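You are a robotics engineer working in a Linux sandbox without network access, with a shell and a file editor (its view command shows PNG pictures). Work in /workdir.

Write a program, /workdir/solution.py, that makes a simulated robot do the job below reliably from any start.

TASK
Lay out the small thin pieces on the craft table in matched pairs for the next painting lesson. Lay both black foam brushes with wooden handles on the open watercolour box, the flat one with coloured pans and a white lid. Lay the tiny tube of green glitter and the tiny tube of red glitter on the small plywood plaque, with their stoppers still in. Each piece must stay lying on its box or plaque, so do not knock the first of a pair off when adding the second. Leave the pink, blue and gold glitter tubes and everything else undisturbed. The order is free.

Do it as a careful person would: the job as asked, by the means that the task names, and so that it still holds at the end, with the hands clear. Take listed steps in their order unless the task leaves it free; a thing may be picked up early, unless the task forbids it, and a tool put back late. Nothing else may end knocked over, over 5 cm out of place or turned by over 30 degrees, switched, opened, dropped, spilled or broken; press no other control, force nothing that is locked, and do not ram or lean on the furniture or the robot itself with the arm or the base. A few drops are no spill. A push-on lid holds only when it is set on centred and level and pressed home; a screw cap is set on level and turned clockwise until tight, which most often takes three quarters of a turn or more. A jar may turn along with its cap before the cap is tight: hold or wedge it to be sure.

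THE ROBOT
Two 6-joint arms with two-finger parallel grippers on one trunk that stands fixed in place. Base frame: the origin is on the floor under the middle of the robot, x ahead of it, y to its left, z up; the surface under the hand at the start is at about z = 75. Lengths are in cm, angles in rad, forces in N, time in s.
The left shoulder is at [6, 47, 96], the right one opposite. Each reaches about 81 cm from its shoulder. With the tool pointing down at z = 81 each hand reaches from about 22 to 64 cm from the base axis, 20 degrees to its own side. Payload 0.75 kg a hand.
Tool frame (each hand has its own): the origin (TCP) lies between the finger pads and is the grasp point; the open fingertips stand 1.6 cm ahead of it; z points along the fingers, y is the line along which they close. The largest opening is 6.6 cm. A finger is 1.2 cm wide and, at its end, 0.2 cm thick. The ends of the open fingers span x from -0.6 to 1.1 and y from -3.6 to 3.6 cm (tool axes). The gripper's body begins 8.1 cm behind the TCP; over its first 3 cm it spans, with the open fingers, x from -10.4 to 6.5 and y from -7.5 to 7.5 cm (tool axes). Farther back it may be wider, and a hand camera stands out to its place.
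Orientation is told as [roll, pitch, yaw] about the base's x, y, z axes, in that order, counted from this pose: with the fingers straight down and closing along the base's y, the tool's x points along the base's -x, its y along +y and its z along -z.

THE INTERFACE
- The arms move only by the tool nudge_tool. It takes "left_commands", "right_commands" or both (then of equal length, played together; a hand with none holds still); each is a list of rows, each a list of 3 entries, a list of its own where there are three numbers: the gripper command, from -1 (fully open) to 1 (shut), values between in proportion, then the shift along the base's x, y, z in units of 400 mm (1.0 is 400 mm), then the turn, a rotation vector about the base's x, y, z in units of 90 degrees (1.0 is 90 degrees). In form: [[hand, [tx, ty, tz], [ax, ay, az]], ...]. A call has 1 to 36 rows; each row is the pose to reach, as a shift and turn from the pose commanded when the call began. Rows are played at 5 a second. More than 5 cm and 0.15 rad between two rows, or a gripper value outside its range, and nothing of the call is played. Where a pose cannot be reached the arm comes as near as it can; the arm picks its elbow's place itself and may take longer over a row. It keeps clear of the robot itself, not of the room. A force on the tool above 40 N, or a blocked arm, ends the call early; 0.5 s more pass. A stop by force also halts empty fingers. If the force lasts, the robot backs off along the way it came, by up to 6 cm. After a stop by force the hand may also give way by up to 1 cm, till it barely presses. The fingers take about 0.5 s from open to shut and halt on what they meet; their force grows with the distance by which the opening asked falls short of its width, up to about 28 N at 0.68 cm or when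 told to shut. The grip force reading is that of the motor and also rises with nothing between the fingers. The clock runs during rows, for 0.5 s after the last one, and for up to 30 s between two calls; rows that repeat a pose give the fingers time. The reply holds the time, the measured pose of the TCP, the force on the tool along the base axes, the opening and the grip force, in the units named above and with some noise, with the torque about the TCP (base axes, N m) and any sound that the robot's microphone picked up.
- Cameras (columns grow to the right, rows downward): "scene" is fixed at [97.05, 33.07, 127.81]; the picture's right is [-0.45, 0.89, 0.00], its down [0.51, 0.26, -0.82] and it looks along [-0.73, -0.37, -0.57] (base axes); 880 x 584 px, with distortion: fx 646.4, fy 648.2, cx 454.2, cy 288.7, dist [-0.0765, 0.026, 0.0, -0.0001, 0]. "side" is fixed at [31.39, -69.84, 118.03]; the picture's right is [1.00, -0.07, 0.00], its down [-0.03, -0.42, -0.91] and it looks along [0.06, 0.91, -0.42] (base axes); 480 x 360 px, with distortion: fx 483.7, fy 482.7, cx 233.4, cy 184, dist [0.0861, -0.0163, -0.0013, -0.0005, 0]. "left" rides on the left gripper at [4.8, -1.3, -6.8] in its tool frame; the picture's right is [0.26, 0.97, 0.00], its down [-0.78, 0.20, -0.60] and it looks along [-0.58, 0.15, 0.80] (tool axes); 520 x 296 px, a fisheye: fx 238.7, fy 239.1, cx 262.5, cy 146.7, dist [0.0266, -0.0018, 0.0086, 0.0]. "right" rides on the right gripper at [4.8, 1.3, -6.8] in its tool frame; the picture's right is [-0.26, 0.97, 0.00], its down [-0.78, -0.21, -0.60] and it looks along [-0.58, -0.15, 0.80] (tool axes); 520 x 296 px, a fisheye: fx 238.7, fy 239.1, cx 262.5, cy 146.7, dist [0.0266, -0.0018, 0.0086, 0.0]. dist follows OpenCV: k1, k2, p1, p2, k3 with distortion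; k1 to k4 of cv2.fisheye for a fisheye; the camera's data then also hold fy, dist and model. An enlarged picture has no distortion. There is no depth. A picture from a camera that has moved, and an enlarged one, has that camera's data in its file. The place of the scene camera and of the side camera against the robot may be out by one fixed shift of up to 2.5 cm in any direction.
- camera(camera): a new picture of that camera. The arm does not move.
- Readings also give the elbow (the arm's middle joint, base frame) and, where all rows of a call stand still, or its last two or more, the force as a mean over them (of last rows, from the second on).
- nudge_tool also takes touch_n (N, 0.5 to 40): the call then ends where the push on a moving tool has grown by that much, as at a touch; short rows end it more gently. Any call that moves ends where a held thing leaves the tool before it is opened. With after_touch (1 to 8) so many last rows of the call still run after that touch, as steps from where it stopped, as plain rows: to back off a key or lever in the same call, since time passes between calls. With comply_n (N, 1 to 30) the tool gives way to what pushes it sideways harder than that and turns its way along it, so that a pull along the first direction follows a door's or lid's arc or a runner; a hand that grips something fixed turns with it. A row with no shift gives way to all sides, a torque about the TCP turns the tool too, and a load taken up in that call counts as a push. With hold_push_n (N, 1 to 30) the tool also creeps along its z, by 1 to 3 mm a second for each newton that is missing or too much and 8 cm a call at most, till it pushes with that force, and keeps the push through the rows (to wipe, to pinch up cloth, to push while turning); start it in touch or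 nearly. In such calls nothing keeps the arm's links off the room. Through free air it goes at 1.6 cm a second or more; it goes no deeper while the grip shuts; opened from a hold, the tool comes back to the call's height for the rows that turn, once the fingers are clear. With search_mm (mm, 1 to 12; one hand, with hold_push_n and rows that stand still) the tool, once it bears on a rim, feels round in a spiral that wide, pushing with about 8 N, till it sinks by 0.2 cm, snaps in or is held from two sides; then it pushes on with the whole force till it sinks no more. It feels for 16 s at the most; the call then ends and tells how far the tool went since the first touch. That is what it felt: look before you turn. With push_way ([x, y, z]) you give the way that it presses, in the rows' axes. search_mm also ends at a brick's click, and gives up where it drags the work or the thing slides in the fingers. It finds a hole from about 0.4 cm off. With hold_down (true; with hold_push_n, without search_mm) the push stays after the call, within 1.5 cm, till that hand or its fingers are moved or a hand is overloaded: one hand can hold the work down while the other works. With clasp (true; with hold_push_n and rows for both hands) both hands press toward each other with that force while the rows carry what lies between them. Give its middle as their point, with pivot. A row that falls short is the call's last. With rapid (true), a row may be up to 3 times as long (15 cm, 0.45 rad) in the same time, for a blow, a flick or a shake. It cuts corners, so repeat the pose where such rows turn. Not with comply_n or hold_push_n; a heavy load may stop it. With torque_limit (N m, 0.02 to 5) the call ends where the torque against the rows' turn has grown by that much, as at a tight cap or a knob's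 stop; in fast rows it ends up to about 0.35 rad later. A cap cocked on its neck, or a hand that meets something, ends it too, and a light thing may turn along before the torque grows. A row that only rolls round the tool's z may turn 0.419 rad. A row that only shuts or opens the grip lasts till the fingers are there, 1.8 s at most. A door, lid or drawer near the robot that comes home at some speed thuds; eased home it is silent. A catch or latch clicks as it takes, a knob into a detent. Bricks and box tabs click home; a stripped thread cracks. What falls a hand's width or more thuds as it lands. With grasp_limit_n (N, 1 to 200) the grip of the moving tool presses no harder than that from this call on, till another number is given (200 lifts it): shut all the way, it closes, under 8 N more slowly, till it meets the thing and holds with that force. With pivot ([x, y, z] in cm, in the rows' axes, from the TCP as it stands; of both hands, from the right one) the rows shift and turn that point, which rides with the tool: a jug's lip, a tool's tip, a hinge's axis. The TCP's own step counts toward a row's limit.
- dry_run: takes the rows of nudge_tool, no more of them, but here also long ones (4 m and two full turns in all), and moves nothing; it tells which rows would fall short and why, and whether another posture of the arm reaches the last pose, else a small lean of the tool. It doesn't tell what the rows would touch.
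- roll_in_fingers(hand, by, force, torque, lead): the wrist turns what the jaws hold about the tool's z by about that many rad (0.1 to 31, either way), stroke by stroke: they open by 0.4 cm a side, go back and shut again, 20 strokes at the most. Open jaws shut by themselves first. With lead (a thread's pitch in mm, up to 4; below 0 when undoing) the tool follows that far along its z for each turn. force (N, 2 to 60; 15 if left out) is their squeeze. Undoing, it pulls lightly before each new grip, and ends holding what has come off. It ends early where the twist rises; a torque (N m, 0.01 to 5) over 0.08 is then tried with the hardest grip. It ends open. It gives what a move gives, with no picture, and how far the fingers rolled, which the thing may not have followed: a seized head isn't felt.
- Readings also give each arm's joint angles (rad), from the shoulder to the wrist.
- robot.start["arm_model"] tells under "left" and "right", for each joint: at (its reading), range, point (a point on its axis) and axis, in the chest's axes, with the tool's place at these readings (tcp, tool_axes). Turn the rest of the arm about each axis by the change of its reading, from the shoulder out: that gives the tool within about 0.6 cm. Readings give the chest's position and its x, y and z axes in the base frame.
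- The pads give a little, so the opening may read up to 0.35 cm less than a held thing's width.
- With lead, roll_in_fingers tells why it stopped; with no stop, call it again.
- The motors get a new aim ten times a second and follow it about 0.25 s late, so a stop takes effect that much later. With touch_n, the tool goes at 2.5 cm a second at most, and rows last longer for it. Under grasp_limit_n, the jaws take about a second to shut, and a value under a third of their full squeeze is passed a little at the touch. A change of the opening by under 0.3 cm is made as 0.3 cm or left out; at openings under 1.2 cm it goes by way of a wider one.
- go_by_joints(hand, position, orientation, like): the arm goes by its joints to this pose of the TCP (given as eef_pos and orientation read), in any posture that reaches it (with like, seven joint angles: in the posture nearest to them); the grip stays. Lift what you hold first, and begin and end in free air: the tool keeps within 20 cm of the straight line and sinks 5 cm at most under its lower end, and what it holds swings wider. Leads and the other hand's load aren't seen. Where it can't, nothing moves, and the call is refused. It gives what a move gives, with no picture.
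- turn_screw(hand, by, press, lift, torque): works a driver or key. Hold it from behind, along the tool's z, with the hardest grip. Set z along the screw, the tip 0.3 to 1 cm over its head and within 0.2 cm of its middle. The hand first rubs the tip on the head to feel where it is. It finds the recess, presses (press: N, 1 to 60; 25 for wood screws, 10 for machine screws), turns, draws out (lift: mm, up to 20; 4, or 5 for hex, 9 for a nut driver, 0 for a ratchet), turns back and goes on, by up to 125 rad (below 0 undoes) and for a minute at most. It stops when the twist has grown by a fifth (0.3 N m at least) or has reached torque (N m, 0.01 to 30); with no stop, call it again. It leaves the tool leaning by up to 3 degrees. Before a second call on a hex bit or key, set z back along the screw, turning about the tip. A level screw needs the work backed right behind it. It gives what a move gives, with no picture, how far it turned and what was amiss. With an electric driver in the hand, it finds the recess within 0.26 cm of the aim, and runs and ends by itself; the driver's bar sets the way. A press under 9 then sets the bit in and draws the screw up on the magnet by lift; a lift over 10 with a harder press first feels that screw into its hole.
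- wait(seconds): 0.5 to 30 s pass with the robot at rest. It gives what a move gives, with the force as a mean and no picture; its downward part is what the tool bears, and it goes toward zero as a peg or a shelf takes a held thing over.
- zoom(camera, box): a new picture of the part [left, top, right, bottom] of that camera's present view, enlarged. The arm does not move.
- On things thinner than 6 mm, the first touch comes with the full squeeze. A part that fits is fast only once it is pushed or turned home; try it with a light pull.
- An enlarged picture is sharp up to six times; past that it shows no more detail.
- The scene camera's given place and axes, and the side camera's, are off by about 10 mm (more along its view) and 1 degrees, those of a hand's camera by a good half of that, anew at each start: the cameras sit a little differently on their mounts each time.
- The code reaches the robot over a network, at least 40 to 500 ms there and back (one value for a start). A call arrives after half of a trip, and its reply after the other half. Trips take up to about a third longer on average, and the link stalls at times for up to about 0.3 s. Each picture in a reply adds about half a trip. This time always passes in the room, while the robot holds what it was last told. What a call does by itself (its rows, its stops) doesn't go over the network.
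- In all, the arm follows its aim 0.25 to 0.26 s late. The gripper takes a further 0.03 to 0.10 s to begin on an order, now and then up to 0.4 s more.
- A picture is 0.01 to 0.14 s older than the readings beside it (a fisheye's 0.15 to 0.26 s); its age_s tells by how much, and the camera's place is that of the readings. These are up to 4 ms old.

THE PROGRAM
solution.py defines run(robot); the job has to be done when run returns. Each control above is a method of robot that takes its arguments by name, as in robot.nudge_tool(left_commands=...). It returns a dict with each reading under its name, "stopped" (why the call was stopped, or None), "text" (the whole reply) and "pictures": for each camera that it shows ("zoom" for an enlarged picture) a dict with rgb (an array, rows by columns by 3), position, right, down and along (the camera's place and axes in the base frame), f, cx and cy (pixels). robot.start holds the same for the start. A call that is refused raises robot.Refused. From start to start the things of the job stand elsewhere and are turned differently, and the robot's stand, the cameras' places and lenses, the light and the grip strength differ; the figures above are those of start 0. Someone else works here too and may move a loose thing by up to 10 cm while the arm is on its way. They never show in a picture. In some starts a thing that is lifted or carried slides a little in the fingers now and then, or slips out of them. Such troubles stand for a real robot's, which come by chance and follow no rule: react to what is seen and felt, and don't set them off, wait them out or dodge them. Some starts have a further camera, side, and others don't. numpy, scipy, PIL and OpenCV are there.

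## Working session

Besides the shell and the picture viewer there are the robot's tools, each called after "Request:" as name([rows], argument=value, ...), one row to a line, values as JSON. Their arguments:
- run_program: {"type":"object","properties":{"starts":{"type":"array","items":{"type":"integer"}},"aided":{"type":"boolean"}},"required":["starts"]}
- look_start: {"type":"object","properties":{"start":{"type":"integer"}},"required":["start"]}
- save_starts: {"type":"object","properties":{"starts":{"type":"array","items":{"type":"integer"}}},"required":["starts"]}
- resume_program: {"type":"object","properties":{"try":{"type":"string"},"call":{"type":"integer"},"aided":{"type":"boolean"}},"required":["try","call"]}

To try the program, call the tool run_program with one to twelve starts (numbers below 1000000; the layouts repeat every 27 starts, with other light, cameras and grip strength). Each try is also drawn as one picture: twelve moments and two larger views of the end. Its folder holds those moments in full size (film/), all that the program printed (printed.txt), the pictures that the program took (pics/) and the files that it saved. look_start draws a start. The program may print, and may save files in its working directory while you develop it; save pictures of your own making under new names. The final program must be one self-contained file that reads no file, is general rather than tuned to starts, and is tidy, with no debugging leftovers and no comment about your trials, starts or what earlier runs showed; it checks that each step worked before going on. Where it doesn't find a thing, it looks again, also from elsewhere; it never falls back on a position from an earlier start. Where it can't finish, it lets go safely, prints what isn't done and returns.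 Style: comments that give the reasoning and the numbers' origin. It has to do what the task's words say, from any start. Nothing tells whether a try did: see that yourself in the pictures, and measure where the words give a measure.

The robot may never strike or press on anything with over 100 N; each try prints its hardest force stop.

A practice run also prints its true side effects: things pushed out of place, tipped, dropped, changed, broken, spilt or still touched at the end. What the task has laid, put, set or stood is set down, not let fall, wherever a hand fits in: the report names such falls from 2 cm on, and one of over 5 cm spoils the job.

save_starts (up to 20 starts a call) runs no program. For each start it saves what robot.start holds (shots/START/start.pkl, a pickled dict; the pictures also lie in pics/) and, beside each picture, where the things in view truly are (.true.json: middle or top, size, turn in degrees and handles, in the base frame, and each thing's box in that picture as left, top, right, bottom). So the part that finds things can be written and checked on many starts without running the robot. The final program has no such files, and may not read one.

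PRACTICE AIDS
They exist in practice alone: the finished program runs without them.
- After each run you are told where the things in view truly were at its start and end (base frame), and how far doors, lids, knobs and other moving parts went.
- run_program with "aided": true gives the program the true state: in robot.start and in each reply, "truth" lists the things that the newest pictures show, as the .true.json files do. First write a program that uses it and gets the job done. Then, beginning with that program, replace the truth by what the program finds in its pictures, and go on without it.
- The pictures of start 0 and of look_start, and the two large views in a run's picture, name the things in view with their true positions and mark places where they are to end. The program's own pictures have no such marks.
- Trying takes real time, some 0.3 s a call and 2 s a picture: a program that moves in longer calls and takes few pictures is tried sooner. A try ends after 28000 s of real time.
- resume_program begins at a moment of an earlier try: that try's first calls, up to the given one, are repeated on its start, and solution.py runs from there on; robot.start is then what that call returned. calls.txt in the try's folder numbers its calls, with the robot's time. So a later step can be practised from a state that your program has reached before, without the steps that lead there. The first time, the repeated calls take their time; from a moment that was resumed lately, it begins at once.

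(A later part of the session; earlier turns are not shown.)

Request:
run_program(starts=[163,167,170,175,178,182], aided=true)

```text
start 163: the program ran to its end; ended at 323 s after 183 calls; force stops 0; side effects: foam brush was let fall 4 cm into its place; picture: runs/018_start163/film.png
truly, at the start (base frame, cm): foam brush middle [31.0, 7.7, 75.6], turned -99.0 degrees; paint box middle [48.5, 12.3, 75.8], turned -104.0 degrees; foam brush middle [28.1, 22.2, 75.6], turned 136.0 degrees; glitter tube middle [35.6, -5.1, 75.6], turned -170.0 degrees; plywood plaque middle [52.5, -6.3, 75.3], turned -44.0 degrees; glitter tube middle [34.7, -15.2, 75.6], turned 165.0 degrees; stopper middle [36.3, -7.3, 75.7], turned -170.0 degrees; stopper middle [34.3, -17.4, 75.7], turned 165.0 degrees; sponge middle [52.5, 29.0, 76.6]; white marker cap middle [63.7, -18.1, 83.9], turned 165.0 degrees; lemon yellow marker cap middle [63.0, -20.7, 83.8], turned -175.0 degrees; pale pink marker cap middle [66.1, -16.4, 84.0], turned 7.0 degrees; grey marker cap middle [64.3, -23.6, 84.5], turned -116.0 degrees; clay-filled pot middle [62.8, -3.3, 77.0], turned 30.0 degrees; cotton boll middle [59.8, -26.3, 79.1], turned 180.0 degrees; royal blue marker cap middle [66.5, -21.4, 85.8], turned 3.0 degrees
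truly, at the end (base frame, cm): foam brush middle [43.3, 13.6, 77.0], turned -111.0 degrees; paint box middle [48.5, 12.3, 75.8], turned -104.0 degrees; foam brush middle [45.6, 13.8, 77.0], turned 66.0 degrees; glitter tube middle [52.0, -7.9, 76.2], turned 113.0 degrees; plywood plaque middle [52.5, -6.3, 75.3], turned -44.0 degrees; glitter tube middle [51.6, -4.5, 76.2], turned -80.0 degrees; white paint jar lid middle [53.0, 42.0, 79.7], turned -90.0 degrees; sponge middle [52.5, 29.0, 76.6]; white paint jar middle [53.0, 42.0, 77.5], turned -90.0 degrees; statice sprig middle [59.1, -30.1, 79.3], turned 180.0 degrees; small cotton boll middle [58.7, -29.1, 78.8], turned 180.0 degrees; pink paint jar lid middle [53.0, 50.0, 79.7], turned -90.0 degrees; bunny tail middle [60.4, -27.7, 79.9], turned 180.0 degrees; seed head middle [60.6, -30.4, 79.4], turned 180.0 degrees; cotton boll middle [59.8, -26.3, 79.1], turned 180.0 degrees; straw flower middle [62.0, -29.6, 79.9], turned 180.0 degrees
END [1, 1, 1, 1] [1, 0, 1, 1]

start 167: the program ran to its end; ended at 296 s after 181 calls; force stops 0; side effects: foam brush was let fall 4 cm into its place; picture: runs/018_start167/film.png
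truly, at the start (base frame, cm): foam brush middle [26.2, 2.4, 75.6], turned -92.0 degrees; paint box middle [49.3, 7.8, 75.8], turned 80.0 degrees; foam brush middle [28.8, 13.3, 75.6], turned 171.0 degrees; glitter tube middle [35.6, -10.1, 75.6], turned -170.0 degrees; plywood plaque middle [51.9, -10.8, 75.3], turned -18.0 degrees; glitter tube middle [34.7, -20.2, 75.6], turned 165.0 degrees; stopper middle [36.3, -12.3, 75.7], turned -170.0 degrees; stopper middle [34.3, -22.4, 75.7], turned 165.0 degrees; sponge middle [52.5, 24.0, 76.6]; white paint jar lid middle [53.0, 37.0, 79.7], turned -90.0 degrees; lemon yellow marker cap middle [63.0, -25.7, 83.8], turned -175.0 degrees; white marker cap middle [63.7, -23.1, 83.9], turned 165.0 degrees; white paint jar middle [53.0, 37.0, 77.5], turned -90.0 degrees; grey marker cap middle [64.3, -28.6, 84.5], turned -116.0 degrees; pale pink marker cap middle [66.1, -21.4, 84.0], turned 7.0 degrees; cotton boll middle [59.8, -31.3, 79.1], turned 180.0 degrees
truly, at the end (base frame, cm): foam brush middle [44.6, 5.6, 76.1], turned -107.0 degrees; paint box middle [49.3, 7.8, 75.8], turned 80.0 degrees; foam brush middle [54.6, 7.2, 77.1], turned 81.0 degrees; glitter tube middle [51.0, -9.3, 76.2], turned 105.0 degrees; plywood plaque middle [51.9, -10.8, 75.3], turned -18.0 degrees; glitter tube middle [51.5, -12.3, 76.2], turned -84.0 degrees; white paint jar lid middle [53.0, 37.0, 79.7], turned -90.0 degrees; white paint jar middle [53.0, 37.0, 77.5], turned -90.0 degrees; pink paint jar lid middle [53.0, 45.0, 79.7], turned -90.0 degrees; sponge middle [52.5, 24.0, 76.6]; small cotton boll middle [58.7, -34.1, 78.8], turned 180.0 degrees; pink paint jar middle [53.0, 45.0, 77.5], turned -90.0 degrees; statice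 sprig middle [59.1, -35.1, 79.3], turned 180.0 degrees; bunny tail middle [60.4, -32.7, 79.9], turned 180.0 degrees; cotton boll middle [59.8, -31.3, 79.1], turned 180.0 degrees; seed head middle [60.6, -35.4, 79.4], turned 180.0 degrees
END [1, 1, 1, 1] [1, 1, 1, 1]

start 170: the program ran to its end; ended at 518 s after 272 calls; force stops 0; side effects: foam brush was let fall 3 cm into its place; picture: runs/018_start170/film.png
truly, at the start (base frame, cm): foam brush middle [29.6, -6.6, 75.6], turned -102.0 degrees; paint box middle [47.0, 2.6, 75.8], turned 177.0 degrees; foam brush middle [31.0, 12.5, 75.6], turned 49.0 degrees; glitter tube middle [35.6, -10.1, 75.6], turned -170.0 degrees; plywood plaque middle [51.2, -13.7, 75.3], turned -64.0 degrees; glitter tube middle [34.7, -20.2, 75.6], turned 165.0 degrees; lemon yellow marker cap middle [63.0, -25.7, 83.8], turned -175.0 degrees; grey marker cap middle [64.3, -28.6, 84.5], turned -116.0 degrees; white marker cap middle [63.7, -23.1, 83.9], turned 165.0 degrees; bunny tail middle [60.4, -32.7, 79.9], turned 180.0 degrees; cotton boll middle [59.8, -31.3, 79.1], turned 180.0 degrees; royal blue marker cap middle [66.5, -26.4, 85.8], turned 3.0 degrees; statice sprig middle [59.1, -35.1, 79.3], turned 180.0 degrees; small cotton boll middle [58.7, -34.1, 78.8], turned 180.0 degrees; mint marker cap middle [65.6, -30.2, 84.2], turned -126.0 degrees; lilac marker cap middle [66.9, -27.6, 85.8], turned 160.0 degrees
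truly, at the end (base frame, cm): foam brush middle [45.5, 4.4, 77.0], turned -8.0 degrees; paint box middle [47.2, 2.5, 75.8], turned 176.0 degrees; foam brush middle [47.1, 7.3, 77.0], turned -5.0 degrees; glitter tube middle [50.7, -15.1, 76.2], turned -95.0 degrees; plywood plaque middle [51.8, -13.5, 75.3], turned -65.0 degrees; glitter tube middle [51.8, -12.0, 76.2], turned -114.0 degrees; white paint jar lid middle [53.0, 37.0, 79.7], turned -90.0 degrees; white paint jar middle [53.0, 37.0, 77.5], turned -90.0 degrees; sponge middle [52.5, 24.0, 76.6]; pink paint jar lid middle [53.0, 45.0, 79.7], turned -90.0 degrees; small cotton boll middle [58.7, -34.1, 78.8], turned 180.0 degrees; statice sprig middle [59.1, -35.1, 79.3], turned 180.0 degrees; pink paint jar middle [53.0, 45.0, 77.5], turned -90.0 degrees; stopper middle [48.4, -14.9, 76.2], turned -95.0 degrees; bunny tail middle [60.4, -32.7, 79.9], turned 180.0 degrees; cotton boll middle [59.8, -31.3, 79.1], turned 180.0 degrees
END [1, 1, 1, 1] [1, 1, 1, 1]

start 175: the program ran to its end; ended at 353 s after 202 calls; force stops 0; side effects: foam brush was let fall 3 cm into its place; picture: runs/018_start175/film.png
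truly, at the start (base frame, cm): foam brush middle [28.2, 4.3, 75.6], turned 151.0 degrees; paint box middle [49.0, 6.0, 75.8], turned -90.0 degrees; foam brush middle [26.4, 18.5, 75.6], turned -119.0 degrees; glitter tube middle [35.6, -10.1, 75.6], turned -170.0 degrees; plywood plaque middle [49.7, -10.0, 75.3], turned -79.0 degrees; glitter tube middle [34.7, -20.2, 75.6], turned 165.0 degrees; stopper middle [34.3, -22.4, 75.7], turned 165.0 degrees; stopper middle [36.3, -12.3, 75.7], turned -170.0 degrees; lemon yellow marker cap middle [63.0, -25.7, 83.8], turned -175.0 degrees; white marker cap middle [63.7, -23.1, 83.9], turned 165.0 degrees; cotton boll middle [59.8, -31.3, 79.1], turned 180.0 degrees; grey marker cap middle [64.3, -28.6, 84.5], turned -116.0 degrees; small cotton boll middle [58.7, -34.1, 78.8], turned 180.0 degrees; bunny tail middle [60.4, -32.7, 79.9], turned 180.0 degrees; pale pink marker cap middle [66.1, -21.4, 84.0], turned 7.0 degrees; statice sprig middle [59.1, -35.1, 79.3], turned 180.0 degrees
truly, at the end (base frame, cm): foam brush middle [46.1, 6.2, 77.0], turned 96.0 degrees; paint box middle [49.0, 5.9, 75.8], turned -90.0 degrees; foam brush middle [50.2, 7.7, 76.5], turned -92.0 degrees; glitter tube middle [50.3, -10.9, 76.2], turned -101.0 degrees; plywood plaque middle [49.7, -10.0, 75.3], turned -79.0 degrees; glitter tube middle [49.6, -7.9, 76.2], turned 91.0 degrees; white paint jar lid middle [53.0, 37.0, 79.7], turned -90.0 degrees; white paint jar middle [53.0, 37.0, 77.5], turned -90.0 degrees; sponge middle [52.5, 24.0, 76.6]; pink paint jar lid middle [53.0, 45.0, 79.7], turned -90.0 degrees; pink paint jar middle [53.0, 45.0, 77.5], turned -90.0 degrees; small cotton boll middle [58.7, -34.1, 78.8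], turned 180.0 degrees; statice sprig middle [59.1, -35.1, 79.3], turned 180.0 degrees; bunny tail middle [60.4, -32.7, 79.9], turned 180.0 degrees; cotton boll middle [59.8, -31.3, 79.1], turned 180.0 degrees; seed head middle [60.6, -35.4, 79.4], turned 180.0 degrees
END [1, 1, 1, 1] [1, 1, 1, 1]

start 178: the program ran to its end; ended at 353 s after 202 calls; force stops 0; side effects: foam brush was let fall 3 cm into its place; picture: runs/018_start178/film.png
truly, at the start (base frame, cm): foam brush middle [35.0, 7.6, 75.6], turned 66.0 degrees; paint box middle [49.0, 11.0, 75.8], turned -90.0 degrees; foam brush middle [35.1, 24.4, 75.6], turned 119.0 degrees; glitter tube middle [35.6, -5.1, 75.6], turned -170.0 degrees; plywood plaque middle [51.0, -4.5, 75.3], turned -161.0 degrees; glitter tube middle [34.7, -15.2, 75.6], turned 165.0 degrees; stopper middle [36.3, -7.3, 75.7], turned -170.0 degrees; stopper middle [34.3, -17.4, 75.7], turned 165.0 degrees; white marker cap middle [63.7, -18.1, 83.9], turned 165.0 degrees; lemon yellow marker cap middle [63.0, -20.7, 83.8], turned -175.0 degrees; sponge middle [52.5, 29.0, 76.6]; pale pink marker cap middle [66.1, -16.4, 84.0], turned 7.0 degrees; grey marker cap middle [64.3, -23.6, 84.5], turned -116.0 degrees; cotton boll middle [59.8, -26.3, 79.1], turned 180.0 degrees; clay-filled pot middle [62.8, -3.3, 77.0], turned 30.0 degrees; royal blue marker cap middle [66.5, -21.4, 85.8], turned 3.0 degrees
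truly, at the end (base frame, cm): foam brush middle [43.4, 10.9, 77.1], turned 88.0 degrees; paint box middle [49.0, 11.0, 75.8], turned -90.0 degrees; foam brush middle [46.8, 10.2, 77.0], turned -91.0 degrees; glitter tube middle [50.7, -6.3, 76.2], turned 110.0 degrees; plywood plaque middle [51.1, -4.5, 75.3], turned -161.0 degrees; glitter tube middle [50.8, -2.9, 76.2], turned -76.0 degrees; sponge middle [52.5, 29.0, 76.6]; white paint jar lid middle [53.0, 42.0, 79.7], turned -90.0 degrees; white paint jar middle [53.0, 42.0, 77.5], turned -90.0 degrees; statice sprig middle [59.1, -30.1, 79.3], turned 180.0 degrees; small cotton boll middle [58.7, -29.1, 78.8], turned 180.0 degrees; pink paint jar lid middle [53.0, 50.0, 79.7], turned -90.0 degrees; bunny tail middle [60.4, -27.7, 79.9], turned 180.0 degrees; seed head middle [60.6, -30.4, 79.4], turned 180.0 degrees; cotton boll middle [59.8, -26.3, 79.1], turned 180.0 degrees; straw flower middle [62.0, -29.6, 79.9], turned 180.0 degrees
END [1, 1, 1, 1] [1, 1, 1, 1]

start 182: the program ran to its end; ended at 666 s after 376 calls; force stops 0; side effects: none; picture: runs/018_start182/film.png
truly, at the start (base frame, cm): foam brush middle [36.2, 3.9, 75.6], turned 13.0 degrees; paint box middle [56.1, 8.4, 75.8], turned -162.0 degrees; foam brush middle [36.3, 22.3, 75.6], turned -27.0 degrees; glitter tube middle [40.6, -10.1, 75.6], turned -170.0 degrees; plywood plaque middle [52.3, -20.2, 75.3], turned -109.0 degrees; glitter tube middle [39.7, -20.2, 75.6], turned 165.0 degrees; stopper middle [39.3, -22.4, 75.7], turned 165.0 degrees; stopper middle [41.3, -12.3, 75.7], turned -170.0 degrees; lemon yellow marker cap middle [68.0, -25.7, 83.8], turned -175.0 degrees; white marker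 cap middle [68.7, -23.1, 83.9], turned 165.0 degrees; sponge middle [57.5, 24.0, 76.6]; cotton boll middle [64.8, -31.3, 79.1], turned 180.0 degrees; grey marker cap middle [69.3, -28.6, 84.5], turned -116.0 degrees; small cotton boll middle [63.7, -34.1, 78.8], turned 180.0 degrees; bunny tail middle [65.4, -32.7, 79.9], turned 180.0 degrees; statice sprig middle [64.1, -35.1, 79.3], turned 180.0 degrees
truly, at the end (base frame, cm): foam brush middle [57.8, 12.8, 77.0], turned -167.0 degrees; paint box middle [58.9, 7.6, 75.8], turned -160.0 degrees; foam brush middle [57.4, 9.5, 77.0], turned -164.0 degrees; glitter tube middle [51.2, -21.1, 76.2], turned 65.0 degrees; plywood plaque middle [52.3, -20.2, 75.3], turned -109.0 degrees; glitter tube middle [52.8, -18.3, 76.2], turned 76.0 degrees; stopper middle [49.1, -20.4, 76.3], turned 65.0 degrees; white paint jar lid middle [58.0, 37.0, 79.7], turned -90.0 degrees; white paint jar middle [58.0, 37.0, 77.5], turned -90.0 degrees; pink paint jar lid middle [58.0, 45.0, 79.7], turned -90.0 degrees; sponge middle [57.5, 24.0, 76.6]; stopper middle [55.0, -19.0, 76.3], turned 76.0 degrees; pink paint jar middle [58.0, 45.0, 77.5], turned -90.0 degrees; small cotton boll middle [63.7, -34.1, 78.8], turned 180.0 degrees; statice sprig middle [64.1, -35.1, 79.3], turned 180.0 degrees; cotton boll middle [64.8, -31.3, 79.1], turned 180.0 degrees
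END [1, 1, 1, 1] [1, 1, 1, 1]
```

```bash
cd /workdir/dev && ls && ls /workdir && python ev.py '018*' 2>&1 | tail -80
```

```text
__pycache__
bak
base.py
build.sh
data.py
ev.py
final.sh
fing.pkl
fit1.py
geo.py
ident.py
kin.py
lag.py
montage.py
o.txt
o0.txt
o1.txt
o2.txt
o3.txt
p0.py
p1.py
p2.py
p2_old.py
p3.py
p4.py
p4_old.py
phys.py
plantest.py
sol_backup.py
stop.pkl
sum.sh
t1.py
t10.py
t11.py
t12.py
t13.py
t14.py
t15.py
t16.py
t17.py
t18.py
t2.py
t3.py
t4.py
t5.py
t6.py
t7.py
t8.py
t9.py
tail.py
truth.py
dev
pics
runs
shots
solution.py
start0
view
018_start163 r fall 0.4 moved 0.1 in 2.4/0.4 st2.3 | b fall 0.1 moved 0.1 in 2.0/1.8
018_start167 r fall 0.4 moved 0.1 in 1.4/0.4 st2.3 | b fall 0.4 moved 0.2 in 1.4/1.3
018_start170 r fall 0.6 moved 0.2 in 1.9/0.3 st2.2 | r fall 0.8 moved 0.1 in 1.3/-0.6 st2.3 | b fall 0.3 moved 0.1 in 1.9/1.4
018_start175 r fall 0.6 moved 0.1 in 2.5/0.5 st2.3 | r fall 0.7 moved 0.1 in 2.6/0.4 st2.2 | b fall 1.1 moved 1.1 in 5.5/0.1
018_start178 r fall 0.6 moved 0.0 in 1.4/1.3 st2.2 | r fall 0.5 moved 0.1 in 1.4/0.7 st2.2 | b fall 0.3 moved 0.0 in 4.5/1.1
018_start182 r fall 0.6 moved 0.2 in 2.6/0.6 st2.3 | r fall 0.5 moved 0.1 in 2.3/0.0 st2.2 | b fall 0.5 moved 0.1 in 1.6/1.0 | b fall 0.7 moved 0.0 in 4.4/1.1
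```

```bash
cd /workdir/dev && cat p0.py p1.py p2.py
```

```text
"""Lays both foam brushes on the watercolour box and the red and green tubes on the plaque.

1. Each hand looks at the table from a few places. The tablecloth's print ties these views and the
   fixed camera's together, and from then on tells where a hand truly is whenever it looks.
2. The box, the plaque and the four pieces are found by fitting their shapes and colours.
3. One piece at a time is taken, checked against the camera on the way down, carried low and set
   down beside its mate. One that only the other arm can deliver is left midway for that arm.
4. After every move all six things are looked at again, so that whatever has slipped, rolled or
   been moved is simply planned anew.

Lengths are in cm and angles in rad, in the robot's base frame.
"""
from collections import namedtuple
from copy import copy
from functools import cached_property, partial

import cv2
import numpy as np
from scipy.optimize import least_squares
from scipy.spatial.distance import cdist
from scipy.spatial.transform import Rotation as Rot

TABLE = 75.0  # the cloth's height; all measured heights refer to this plane
DOWN = np.diag([-1.0, 1.0, -1.0])  # the tool's axes with the fingers straight down
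FULL_OPENING = 6.6
# The "tip" is the point midway between the two fingers' end edges, here in tool axes.
TIP = np.array([0.45, 0.0, 1.6])


def grid(*axes):
    """All combinations of the given values, one to a row."""
    return np.stack(np.meshgrid(*axes, indexing='ij'), -1).reshape(-1, len(axes)).astype(float)


def wrap(angle):
    return (angle + np.pi) % (2 * np.pi) - np.pi


def heading(yaw):
    return np.array([np.cos(yaw), np.sin(yaw)])


def excess(values, limit):
    return np.maximum(values - limit, 0)


def shortfall(values, limit):
    return np.maximum(limit - values, 0)


# ---------------------------------------------------------------------------------------------
# Pictures
# ---------------------------------------------------------------------------------------------

class View:
    """An enlarged (hence undistorted) picture, with its camera's pose.

    The pose as read is wrong by `error`: a shift, and a rotation vector about `pivot`. For a hand
    camera the pivot is the tip, so that the same six numbers also correct the hand's pose.
    """

    def __init__(self, picture):
        self.rgb = picture['rgb']
        self.f = picture['f']
        self.centre = np.array([picture['cx'], picture['cy']])
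        axes = np.array([picture['right'], picture['down'], picture['along']]).T
        self.read_axes = Rot.from_matrix(axes).as_matrix()
        self.read_place = np.array(picture['position'], float)
        self.pivot = self.read_place
        self.hidden = np.zeros(self.rgb.shape[:2], np.uint8)
        self.correct(np.zeros(6))

    def pose_with(self, error):
        turn = Rot.from_rotvec(error[3:]).as_matrix()
        return self.pivot + error[:3] + turn @ (self.read_place - self.pivot), turn @ self.read_axes

    def correct(self, error):
        self.error = error
        self.place, self.axes = self.pose_with(error)

    def project(self, points):
        local = (points - self.place) @ self.axes
        return self.f * local[..., :2] / np.maximum(local[..., 2:], 1e-2) + self.centre

    def from_above(self, image, xs, ys, z, outside=0):
        """An image of this view redrawn on a level grid: a row for each x, a column for each y."""
        lens = np.array([[self.f, 0, self.centre[0]], [0, self.f, self.centre[1]], [0, 0, 1]])
        plane = np.array([[0, xs[1] - xs[0], xs[0]], [ys[1] - ys[0], 0, ys[0]], [0, 0, z]])
        plane[:, 2] -= self.place
        warp = lens @ self.axes.T @ plane
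        top = cv2.warpPerspective(image, warp, (len(ys), len(xs)), borderValue=(outside,) * 4,
                                  flags=cv2.INTER_LINEAR | cv2.WARP_INVERSE_MAP)
        rows, columns = np.ogrid[:len(xs), :len(ys)]
        top[warp[2, 0] * columns + warp[2, 1] * rows + warp[2, 2] < 0] = outside  # behind the lens
        return top

    @cached_property
    def tones(self):
        """Brightness, red over green and yellow over blue, as logarithms against the cloth's white.

        Ratios stay the same under another exposure or colour cast. Hidden pixels are NaN.
        """
        log = np.log(cv2.GaussianBlur(self.rgb.astype(np.float32), (0, 0), 0.7) + 10)
        tones = log @ np.float32([[1 / 3, 1, 0.5], [1 / 3, -1, 0.5], [1 / 3, 0, -1]])
        seen = tones[::4, ::4][self.hidden[::4, ::4] == 0]
        low, high = np.percentile(seen[:, 0], [70, 95])
        tones -= np.median(seen[(seen[:, 0] >= low) & (seen[:, 0] <= high)], axis=0)
        tones[self.hidden > 0] = np.nan
        return tones

    def on_cloth(self, rays, error=None):
        """Where rays, given in the camera's axes, meet the cloth."""
        place, axes = self.pose_with(self.error if error is None else error)
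        ways = rays @ axes.T
        return place[:2] + ways[:, :2] * (TABLE - place[2]) / ways[:, 2:]


def sample(image, pixels, outside=0.0):
    """Bilinear values of an image at an array of pixel positions."""
    flat = pixels.reshape(-1, 2).astype(np.float32)
    rows = np.resize(flat, (len(flat) // 1024 + 1, 1024, 2))  # remap limits each side's length
    values = cv2.remap(image, rows, None, cv2.INTER_LINEAR, borderValue=(outside,) * 4)
    values = values.reshape(rows.shape[0] * 1024, *image.shape[2:])[:len(flat)]
    return values.reshape(pixels.shape[:-1] + image.shape[2:])


class Cloth:
    """Uses the tablecloth's leaf print, as seen in this run, to tell where a camera truly is.

    The readings are off by several degrees and millimetres, which is more than the pieces are
    thick. Pictures of one plane must agree where they overlap, and that fixes their poses.
    """
    AREA = np.array([[15.0, -48.0], [80.0, 48.0]])  # the table in front of the robot
    NOISE = 0.06                                    # of a matched spot on the cloth, cm

    def __init__(self):
        self.keys = []

    def find_spots(self, view):
        """SIFT features of the view, taken from its picture of the cloth as seen from above."""
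        height = view.place[2] - TABLE
        step = np.clip(height / 200, 0.06, 0.11)  # about one pixel of the camera
        low = np.maximum(self.AREA[0], view.place[:2] - 2.6 * height)
        high = np.minimum(self.AREA[1], view.place[:2] + 2.6 * height)
        xs, ys = np.arange(low[0], high[0], step), np.arange(low[1], high[1], step)
        rgb = view.from_above(view.rgb, xs, ys, TABLE)
        grey = rgb.mean(2, dtype=np.float32)
        # Leave out grazing sight, and whatever is too dark or too colourful to be cloth.
        usable = np.hypot(xs[:, None] - view.place[0], ys - view.place[1]) < 2.6 * height
        usable &= (grey > 0.3 * np.percentile(view.rgb, 80)) & (np.ptp(rgb, axis=2) < 0.55 * grey)
        usable &= view.from_above(view.hidden, xs, ys, TABLE, 1) == 0
        usable = cv2.erode(usable.astype(np.uint8), np.ones((7, 7), np.uint8))
        if not usable.any():
            view.rays = np.zeros((0, 3))
            return
        left, top, width, depth = cv2.boundingRect(usable)
        part = np.s_[top:top + depth, left:left + width]
        xs, ys, grey, usable = xs[part[0]], ys[part[1]], grey[part], usable[part]
        # Dividing by the local mean takes out the exposure and the soft shadows.
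        weight, log = usable.astype(np.float32), np.log(grey + 10)
        size = (int(3 / step),) * 2
        mean = cv2.blur(log * weight, size) / (cv2.blur(weight, size) + 1e-6)
        flat = np.clip(128 + 300 * (log - mean) * weight, 0, 255).astype(np.uint8)
        sift = cv2.SIFT_create(2500, contrastThreshold=0.02, enable_precise_upscale=True)
        # All these top views are turned alike, so the features need no direction of their own.
        spots = {key.pt: cv2.KeyPoint(*key.pt, key.size, 0, key.response, key.octave)
                 for key in sift.detect(flat, usable)}
        spots, view.marks = sift.compute(flat, list(spots.values()))
        places = np.array([[xs[0] + s.pt[1] * step, ys[0] + s.pt[0] * step, TABLE] for s in spots])
        view.rays = (places.reshape(-1, 3) - view.place) @ view.axes

    @staticmethod
    def match(a, b, radius):
        """Pairs of rays of two views that look at the same spots, at most `radius` apart now."""
        none = np.zeros((0, 3)), np.zeros((0, 3))
        if min(len(a.rays), len(b.rays)) < 8:
            return none
        at_a, at_b = a.on_cloth(a.rays), b.on_cloth(b.rays)
        near = cdist(at_a, at_b) < radius
        found = cv2.BFMatcher().knnMatch(a.marks, b.marks, 2, mask=near.astype(np.uint8))
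        pairs = [(m[0].queryIdx, m[0].trainIdx) for m in found
                 if len(m) == 2 and m[0].distance < min(0.8 * m[1].distance, 280)]
        if len(pairs) < 8:
            return none
        i, j = np.array(pairs).T
        _, agree = cv2.estimateAffine2D(at_a[i], at_b[j], ransacReprojThreshold=0.1 + 0.1 * radius)
        keep = np.flatnonzero(agree)
        if len(keep) < 8:
            return none
        keep = keep[::len(keep) // 120 + 1]
        return a.rays[i[keep]], b.rays[j[keep]]

    def adjust(self, fixed_view, hand_views):
        """Finds the first views' errors jointly; tells whether all could be tied in.

        hand_views holds one list for each arm.
        """
        views = [fixed_view] + [view for own in hand_views for view in own]
        groups = [[views.index(view) for view in own] for own in hand_views]
        for view in views:
            self.find_spots(view)

        def misfit(x):
            errors = x.reshape(-1, 6)
            # Stated sizes of the errors (cm, rad). An arm's error changes little with its pose.
            parts = [errors[0] / np.repeat([2.0, 0.02], 3)]
            for group in groups:
                mean = errors[group].mean(0)
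                parts += [mean / np.repeat([0.5, 0.06], 3),
                          ((errors[group] - mean) / np.repeat([0.2, 0.012], 3)).ravel()]
            # Misfits are taken relative to the cameras' heights, or shrinking all would pay.
            size = [(v.pose_with(e)[0][2] - TABLE) / (v.read_place[2] - TABLE)
                    for v, e in zip(views, errors)]
            for (i, j), (rays_i, rays_j) in pairs.items():
                gaps = views[i].on_cloth(rays_i, errors[i]) - views[j].on_cloth(rays_j, errors[j])
                parts.append(gaps.ravel() / (self.NOISE * (size[i] + size[j])))
            return np.concatenate(parts)

        # Matches are first sought as far apart as the stated errors allow, then closely.
        x = np.zeros(6 * len(views))
        for radius, spread in ((7.0, 8.0), (1.5, 1.0)):
            pairs = {(i, j): self.match(views[i], views[j], radius)
                     for i in range(len(views)) for j in range(i)}
            x = least_squares(misfit, x, loss='cauchy' if radius < 2 else 'soft_l1', f_scale=spread,
                              x_scale=np.tile(np.repeat([1, 0.05], 3), len(views)), max_nfev=25).x
            for view, error in zip(views, x.reshape(-1, 6)):
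                view.correct(error)
        support = [sum(len(rays[0]) for pair, rays in pairs.items() if i in pair)
                   for i in range(len(views))]
        self.keys = [copy(view) for view, count in zip(views, support) if count >= 30]
        self.dbg = support
        return len(self.keys) == len(views)

    def register(self, view):
        """Corrects a further view's pose; tells whether the cloth fixed it well."""
        self.find_spots(view)
        guess = view.error
        # The seven first views cover the whole table; of the later ones the nearest are used.
        later = sorted(self.keys[7:], key=lambda key: np.linalg.norm(key.place - view.place))
        keys = self.keys[:7] + later[:3]
        rays, places = [], []
        for key in keys:
            own, known = self.match(view, key, 2.0)
            rays.append(own)
            places.append(key.on_cloth(known))
        rays, places = np.vstack(rays), np.vstack(places)
        self.dbg = len(rays), 0, 0
        if len(rays) < 15:
            return False

        def misfit(error):
            gaps = (view.on_cloth(rays, error) - places).ravel() / self.NOISE
            return np.concatenate([gaps, (error - guess) / np.repeat([0.5, 0.015], 3)])

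        fit = least_squares(misfit, guess, loss='soft_l1', x_scale=np.repeat([1, 0.05], 3))
        fit = least_squares(misfit, fit.x, loss='cauchy', x_scale=np.repeat([1, 0.05], 3))
        agreeing = (np.hypot(*fit.fun[:-6].reshape(-1, 2).T) < 2).sum()
        doubt = np.sqrt(np.diag(np.linalg.pinv(fit.jac.T @ fit.jac))[:3].sum())
        self.dbg = len(rays), agreeing, doubt
        if agreeing < 15 or doubt > 0.1:  # over a millimetre: the last correction is the better one
            return False
        view.correct(fit.x)
        if agreeing >= 40 and all(np.linalg.norm(k.place - view.place) > 4 for k in self.keys):
            self.keys.append(copy(view))
        return True


# ---------------------------------------------------------------------------------------------
# Things: their shapes (measured in enlarged pictures, cm) and how they are recognised
# ---------------------------------------------------------------------------------------------

def placed(points, poses):
    """Points (n, 2) of a thing's own frame in the base frame, for poses (..., 3) of x, y, yaw."""
    poses = np.asarray(poses)[..., None, :]
    cos, sin = np.cos(poses[..., 2]), np.sin(poses[..., 2])
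    u, v = points[:, 0], points[:, 1]
    return np.stack([poses[..., 0] + cos * u - sin * v, poses[..., 1] + sin * u + cos * v], -1)


def shift(points, pose, other):
    """How far a thing's points move, at most, from one pose to the other."""
    return abs(placed(points, pose) - placed(points, other)).max()


def evidence(contrast, scale):
    """The mean of contrasts squashed into -1..1. Up to a third may be hidden at no loss."""
    votes = (contrast / (abs(contrast) + scale)).reshape(len(contrast), -1)
    return np.nansum(votes, 1) / np.maximum(np.isfinite(votes).sum(1), votes.shape[1] * 2 / 3)


def share(likeness):
    """The mean of likenesses from 0 to 1, for each pose; what is hidden counts as 0."""
    return np.nan_to_num(np.clip(likeness, 0, 1)).reshape(len(likeness), -1).mean(1)


def both(a, b):
    """A score that is high only where both are."""
    return np.sqrt(excess(a, -0.1) * excess(b, -0.1)) - 0.1


def within(tones, ranges):
    """The share of tones in a material's ranges; a hidden one gets the benefit of the doubt."""
    beyond = excess(np.maximum(ranges[:, 0] - tones, tones - ranges[:, 1]), 0) @ [3, 10, 10]
    return share(np.nan_to_num(1 - beyond, nan=0.85))


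def ridge(cue):
    """By how much a rod stands out from both flanks, from seven samples across it."""
    return cue[..., 2:5].mean(-1) - np.fmax(cue[..., :2].mean(-1), cue[..., 5:].mean(-1))


def blur(image, size):
< truncated lines 313-330 >
...)
RED_GLITTER = np.array([[-1.25, 0.0], [0.3, 1.15], [0.05, 0.6]])
GREEN_GLITTER = np.array([[-1.25, 0.0], [-0.7, -0.12], [-0.13, 0.33]])


class Thing:
    """Something to be found. Each kind has

    score(tones): how well it fits a view at many poses at once, from about 0 to 1, where
        tones(points) gives the view's tones at points of its frame, HEIGHT above its ground;
    hints(top): points of its frame, each with a rough map, from a top view's tones, of where
        that point might be.
    """
    CLEAR = 0.5   # a score between those of the thing (0.6 to 0.8) and of its look-alikes (to 0.43)
    FAINT = 0.22  # enough where it is expected, under the hand; an empty place scores below 0.1

    def __init__(self, name):
        self.name = name
        self.pose = None  # x, y, yaw where it was last seen
        self.under = []   # what it may lie on besides the table

    def is_other(self, pose):
        """Whether this is the pose of another thing of the same kind."""
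        return False

    def ground(self, points):
        """The height of what it would lie on at these points."""
        height = np.full(points.shape[:-1], TABLE)
        for support in self.under:
            if support.pose is not None:
                height = np.where(support.inside(points) > 0, support.top(points), height)
        return height


class Support(Thing):
    """What pieces are laid on. Each kind has

    SLOTS: places for a piece (u, v, direction, cost), in pairs that lie side by side;
    SPACING: the distance between a pair, which leaves room for a finger;
    top(points) and cost(points): its surface's height, and how unwelcome a piece is there.
    """

    def inside(self, points):
        """How far points lie inside the outline; negative outside."""
        corners = placed(self.OUTLINE, self.pose)
        sides = np.roll(corners, -1, 0) - corners
        inward = sides[:, ::-1] * [-1, 1] / np.linalg.norm(sides, axis=1, keepdims=True)
        return np.sum((points[..., None, :] - corners) * inward, -1).min(-1)


class Plaque(Support):
    OUTLINE = np.array([[-4.55, -3], [3.45, -3], [4.6, 0], [3.45, 3], [-4.55, 3]])
    HEIGHT = 0.6
    CLEAR, FAINT = 0.4, 0.28
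    SPACING = 3.1
    # Tubes that lie across the plaque have more room to roll than those that lie along it.
    SLOTS = np.array([[-0.35 - side * np.sin(way), side * np.cos(way), way, np.cos(way) ** 2]
                      for way, side in grid(np.radians(range(0, 180, 15)), [-1.55, 1.55])])

    @staticmethod
    def tan(tones):
        """Plywood is 0.35 yellower than the cloth; a shadow is a little too, but is darker."""
        light, red, yellow = np.moveaxis(tones, -1, 0)
        return yellow + 0.25 * light - 2 * excess(yellow, 0.65) - 2 * excess(abs(red - 0.17), 0.2)

    def hints(self, top):
        return [((0, 0), blur(patches(np.clip(self.tan(top), 0, 0.25), 10), 5))]

    def score(self, tones):
        sides = np.roll(self.OUTLINE, -1, 0) - self.OUTLINE
        points = [corner + part * side + depth * side[::-1] * [-1, 1] / np.linalg.norm(side)
                  for corner, side in zip(self.OUTLINE, sides)
                  for part in np.linspace(0.15, 0.85, round(np.linalg.norm(side) / 1.5))
                  for depth in (0.6, 0.2, -0.2, -0.6)]
        rim = tones(np.array(points))
        tan = self.tan(rim).reshape(-1, len(points) // 4, 2, 2).mean(-1)
        face = tones(grid([-3.8, -1.5, 0.7, 3], [-2.4, 0, 2.4]))
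        # The edge of a printed leaf or of a shadow makes a step of up to 0.08.
        edges = evidence(excess(tan[..., 0] - tan[..., 1], 0.08), 0.07)
        return edges * within(face, PLYWOOD) * within(rim[:, 3::4], CLOTH)

    def top(self, points):
        return np.full(points.shape[:-1], TABLE + self.HEIGHT)

    def cost(self, points):
        return np.zeros(points.shape[:-1])


class Box(Support):
    """The tray of pans is the half at negative v. The open lid is only a last resort."""
    OUTLINE = np.array([[-8.25, -6.7], [8.25, -6.7], [8.25, 6.7], [-8.25, 6.7]])
    HEIGHT = 1.45
    CLEAR, FAINT = 0.3, 0.2
    SPACING = 3.3
    SLOTS = np.array([[u, v, 0, 0.4 * abs(u)] for u in (0, -1.3, 1.3)
                      for v in (-1.6, -4.9, -3.2, 3.3, 1.8, 4.9)])
    # The colourful pans (2 x 2.6 cm): u, v, red over green, yellow over blue.
    PANS = np.array([[-6.2, -1.8, -0.64, -0.61], [-3.72, -1.8, -0.55, 0.03],
                     [-1.24, -1.8, -0.29, 0.6], [1.24, -1.8, 0.28, 0.58],
                     [-6.2, -4.9, 0.09, 1.1], [-3.72, -4.9, 0.44, 0.88],
                     [-1.24, -4.9, 0.92, 0.48], [1.24, -4.9, 0.74, 0.15],
                     [3.72, -4.9, 0.3, -0.46], [6.2, -4.9, -0.22, -0.7]])

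    @staticmethod
    def paint(tones, colour):
        # Gloss and the camera change a pan's saturation, but hardly its hue.
        strength = np.clip(np.sum(tones[..., 1:] * colour, -1) / np.sum(colour ** 2, -1), 0.8, 1.5)
        return np.exp(-np.sum((tones[..., 1:] - strength[..., None] * colour) ** 2, -1) / 0.22 ** 2)

    def hints(self, top):
        return [(pan[:2], blur(patches(self.paint(top, pan[2:]), 4), 2)) for pan in self.PANS]

    def score(self, tones):
        points = self.PANS[:, None, :2] + grid([-0.8, 0, 0.8], [-1.1, 0, 1.1])
        seen = tones(points.reshape(-1, 2)).reshape(-1, len(self.PANS), 9, 3)
        return share(self.paint(seen, self.PANS[:, None, 2:]))

    def on_lid(self, points):
        return (points - self.pose[:2]) @ heading(self.pose[2] + np.pi / 2) > 0

    def top(self, points):
        return TABLE + np.where(self.on_lid(points), 0.4, self.HEIGHT)

    def cost(self, points):
        return 25.0 * self.on_lid(points)


class Piece(Thing):
    """What is to be laid out. Each kind has

    DISCS (u, v, radius) that cover it, and its two ENDS;
    GRIPS: where along u it may be held, best first;
    WING: its flat part's half width, by which it hangs lower when the hand rolls;
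    ROLLS: the hand's rolls at which it may be let go without rolling away;
    GAP: how far above its ground it is let go.
    """
    HEIGHT = 0.6  # of a lying piece's axis above its ground: all are 1.2 cm thick

    def __init__(self, name, support):
        super().__init__(name)
        self.support = support
        self.mate = None
        self.whole = True

    def middle(self, view):
        """How far its middle lies ahead of its pose."""
        return 0.0

    def inspect(self, view):
        """Notes whether the piece is still whole, from a close view."""

    def gap(self, poses, centres, radii):
        """The free space between this piece, at each of the poses, and a set of discs."""
        own = placed(self.DISCS, poses)
        apart = np.linalg.norm(own[..., :, None, :] - centres, axis=-1)
        return (apart - self.DISCS[:, 2:] - radii).min((-1, -2))

    @property
    def spot(self):
        return np.append(self.pose, self.ground(self.pose[:2]))

    @property
    def done(self):
        """Whether it was last seen on its support, with its middle well inside the edge."""
        if self.pose is None or self.support.pose is None:
            return False
        ends = self.support.inside(placed(self.ENDS, self.pose))
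        return self.support.inside(self.pose[:2]) > 0.8 and ends.min() > -1.0

    def discs(self):
        return placed(self.DISCS, self.pose), self.DISCS[:, 2]


class Tube(Piece):
    """Its pose is that of the glitter (3.4 x 0.9 cm); the clear stopper may be at either end."""
    DISCS = np.array([[u, 0, 0.65] for u in np.linspace(-2, 2, 5)])
    ENDS = np.array([[-2.25, 0], [2.25, 0]])
    WING = 0.0
    # The stopper's flange is wider than the tube, so a few newtons of pressing prise it out. The
    # gap covers the flange (0.1), the error of the hand's height (0.3) and its settling (0.12).
    GAP = 0.55
    ROLLS = np.radians(np.linspace(-12, 12, 9))
    GRIPS = [0.0]
    PINK = 0.07  # between a stopper (0.1 to 0.2) and bare glass (up to 0.05)

    def __init__(self, name, support, ranges):
        super().__init__(name, support)
        self.ranges = ranges
        self.colour = ranges[1:].mean(1)

    def glitter(self, tones):
        """1 for this tube's colour, 0 for white; other hues, as pink or gold, count against."""
        along = tones[..., 1:] @ self.colour
        across = tones[..., 1:] @ (self.colour[::-1] * [-1, 1])
        return (along - 0.7 * abs(across)) / (self.colour @ self.colour)

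    def hints(self, top):
        return [((0, 0), blur(patches(np.clip(self.glitter(top), 0, 1), 2), 1.5))]

    def score(self, tones):
        across = tones(grid(np.linspace(-1.4, 1.4, 5), [-1.05, -0.68, -0.3, 0, 0.3, 0.68, 1.05]))
        along = tones(grid([-2.5, -2.0, -1.4, 0, 1.4, 2.0, 2.5], [0]))
        around = tones(np.vstack([grid([-2, 0, 2], [-1.5, 1.5]), grid([-3.2, 3.2], [-0.6, 0.6])]))
        sides = evidence(ridge(excess(self.glitter(across), 0).reshape(-1, 5, 7)), 0.3)
        ends = evidence(ridge(excess(self.glitter(along), 0)), 0.3)
        inside = across.reshape(-1, 5, 7, 3)[:, :, 2:5]
        return both(sides, ends) * within(inside, self.ranges) * within(around, PLAIN)

    def stopper(self, view):
        """How much pinker than its flanks the tube is beyond each end of the glitter."""
        points = grid([-2.45, -2.25, -2.05, 2.05, 2.25, 2.45], [-1.3, -1.0, -0.3, 0, 0.3, 1.0, 1.3])
        pink = tones_at(self, view, self.pose[None], points) @ [0, 1, -0.6]
        return ridge(pink.reshape(2, 3, 7)).mean(1)

    def middle(self, view):
        # The stopper adds 0.8 cm at its end. If one end is hidden, the other one decides.
        behind, ahead = np.nan_to_num(self.stopper(view), nan=self.PINK)
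        return 0.4 * np.sign(ahead - behind)

    def inspect(self, view):
        self.whole = not (self.stopper(view) < self.PINK).all()


class Brush(Piece):
    """The foam head (4.4 x 2.7 cm) is at negative u, the handle (0.85 cm thick) runs to u = 6.4."""
    DISCS = np.array([[u, 0, 1.4] for u in (-5.2, -4.2, -3.2)]
                     + [[u, 0, 0.45] for u in np.linspace(-1.5, 6, 11)])
    ENDS = np.array([[-6.4, 0], [6.4, 0]])
    WING = 1.3
    GAP = 0.1
    ROLLS = np.radians(np.linspace(-26, 26, 9))
    GRIPS = [0.3, 2.5]

    @staticmethod
    def foam(tones):
        """Foam is 1.2 darker than the cloth and slightly bluish, unlike shadows and the floor."""
        light, red, yellow = np.moveaxis(tones, -1, 0)
        tint = excess(abs(red), 0.1) + excess(abs(yellow + 0.1), 0.15)
        return -np.maximum(light, -1.6) - 2 * tint

    @staticmethod
    def wood(tones):
        """The handle is as bright as the cloth and 0.1 yellower."""
        light, red, yellow = np.moveaxis(tones, -1, 0)
        return yellow + 0.3 * light - 2 * excess(yellow, 0.35) - excess(abs(red), 0.15)

    def is_other(self, pose):
        return self.mate.pose is not None and shift(self.ENDS, pose, self.mate.pose) < 1.5

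    def hints(self, top):
        return [((-4.15, 0), blur(patches(np.clip(self.foam(top), 0.5, 1.0), 6), 3))]

    def score(self, tones):
        sides = tones(grid(np.linspace(-5.7, -2.6, 4), [-2.4, -1.85, -1.0, 0, 1.0, 1.85, 2.4]))
        ends = tones(grid([-0.9, 0.9], [-7.4, -6.85, -6.0, -4.15, -2.3, -1.45, -0.9])[:, ::-1])
        foam = self.foam(np.hstack([sides, ends])).reshape(-1, 6, 7)
        edges = np.stack([foam[..., 2] - foam[..., :2].mean(-1),
                          foam[..., 4] - foam[..., 5:].mean(-1)], -1)
        handle = tones(grid(np.linspace(-1.2, 6, 9), [-1.0, -0.7, -0.25, 0, 0.25, 0.7, 1.0]))
        handle = handle.reshape(-1, 9, 7, 3)
        shape = both(evidence(edges, 0.3), evidence(ridge(self.wood(handle)), 0.08))
        head = tones(grid(np.linspace(-5.9, -2.4, 7), [-0.9, 0, 0.9]))
        return shape * within(head, FOAM) * within(handle[:, :, 2:5], HANDLE)


Sight = namedtuple('Sight', 'score pose')


def best_first(sights):
    return sorted(sights, key=lambda sight: -sight.score)


def tones_at(thing, view, poses, points):
    """A view's tones at points of the thing's frame, for each of the poses."""
    flat = placed(points, poses)
    level = thing.ground(poses[:, :2]) + thing.HEIGHT
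    height = np.broadcast_to(level[:, None, None], (*flat.shape[:2], 1))
    return sample(view.tones, view.project(np.concatenate([flat, height], -1)), np.nan)


def fit(thing, view, poses):
    """The thing's scores in a view at these poses."""
    return thing.score(partial(tones_at, thing, view, poses))


def refine(thing, view, pose, rough=True):
    """The best score and pose near a guess: within 1.8 cm and 25 degrees of a rough one."""
    for reach, turn, count in ((1.4, 0.35, 9), (0.36, 0.12, 7), (0.16, 0.06, 5))[not rough:]:
        steps = np.linspace(-1, 1, count)
        poses = pose + grid(reach * steps, reach * steps, turn * steps)
        scores = fit(thing, view, poses)
        # The score's peak is flat, so its middle is taken rather than its highest point.
        near = np.linalg.norm(poses - poses[scores.argmax()], axis=1) < 0.5
        pose = np.average(poses, 0, near * np.exp((scores - scores.max()) / 0.015))
    return Sight(scores.max(), pose)


def candidates(thing, view):
    """The likeliest poses of the thing anywhere in reach, in one view."""
    xs, ys = np.arange(17, 70, SEARCH_STEP), np.arange(-44, 44, SEARCH_STEP)
    hints = thing.hints(np.nan_to_num(view.from_above(view.tones, xs, ys, TABLE + thing.HEIGHT)))
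    guesses = []
    for anchor, hint in hints:
        i, j = np.nonzero((hint == cv2.dilate(hint, np.ones((7, 7), np.uint8))) & (hint > 0.02))
        peaks = np.argsort(-hint[i, j])[:30 // len(hints)]
        for x, y in zip(xs[i[peaks]], ys[j[peaks]]):
            poses = grid([x], [y], np.radians(range(0, 360, 5)))
            poses[:, :2] = placed(-np.array([anchor]), poses)[:, 0]
            scores = fit(thing, view, poses)
            guesses.append(Sight(scores.max(), poses[scores.argmax()]))
    return [refine(thing, view, guess.pose) for guess in best_first(guesses)[:5]]


def search(thing, views):
    """Sights of the thing anywhere, each scored by the mean of the two views that show it best.

    What only looks like the thing from one side, or is not at its height, fails in the other.
    """
    sights = []
    for view in views:
        for score, pose in candidates(thing, view):
            if score > 0.7 * thing.CLEAR:
                first, second = best_first(refine(thing, other, pose, False) for other in views)[:2]
                sights.append(Sight((first.score + second.score) / 2, first.pose))
    return best_first(sights)


def in_place(thing, views):
    """Whether a partly hidden support still shows at its pose, and better than anywhere else."""
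    here = max(refine(thing, view, thing.pose, rough=False).score for view in views)
    rivals = [score for view in views for score, pose in candidates(thing, view)
              if shift(thing.OUTLINE, pose, thing.pose) > 1]
    return here > max([thing.FAINT] + rivals)
```

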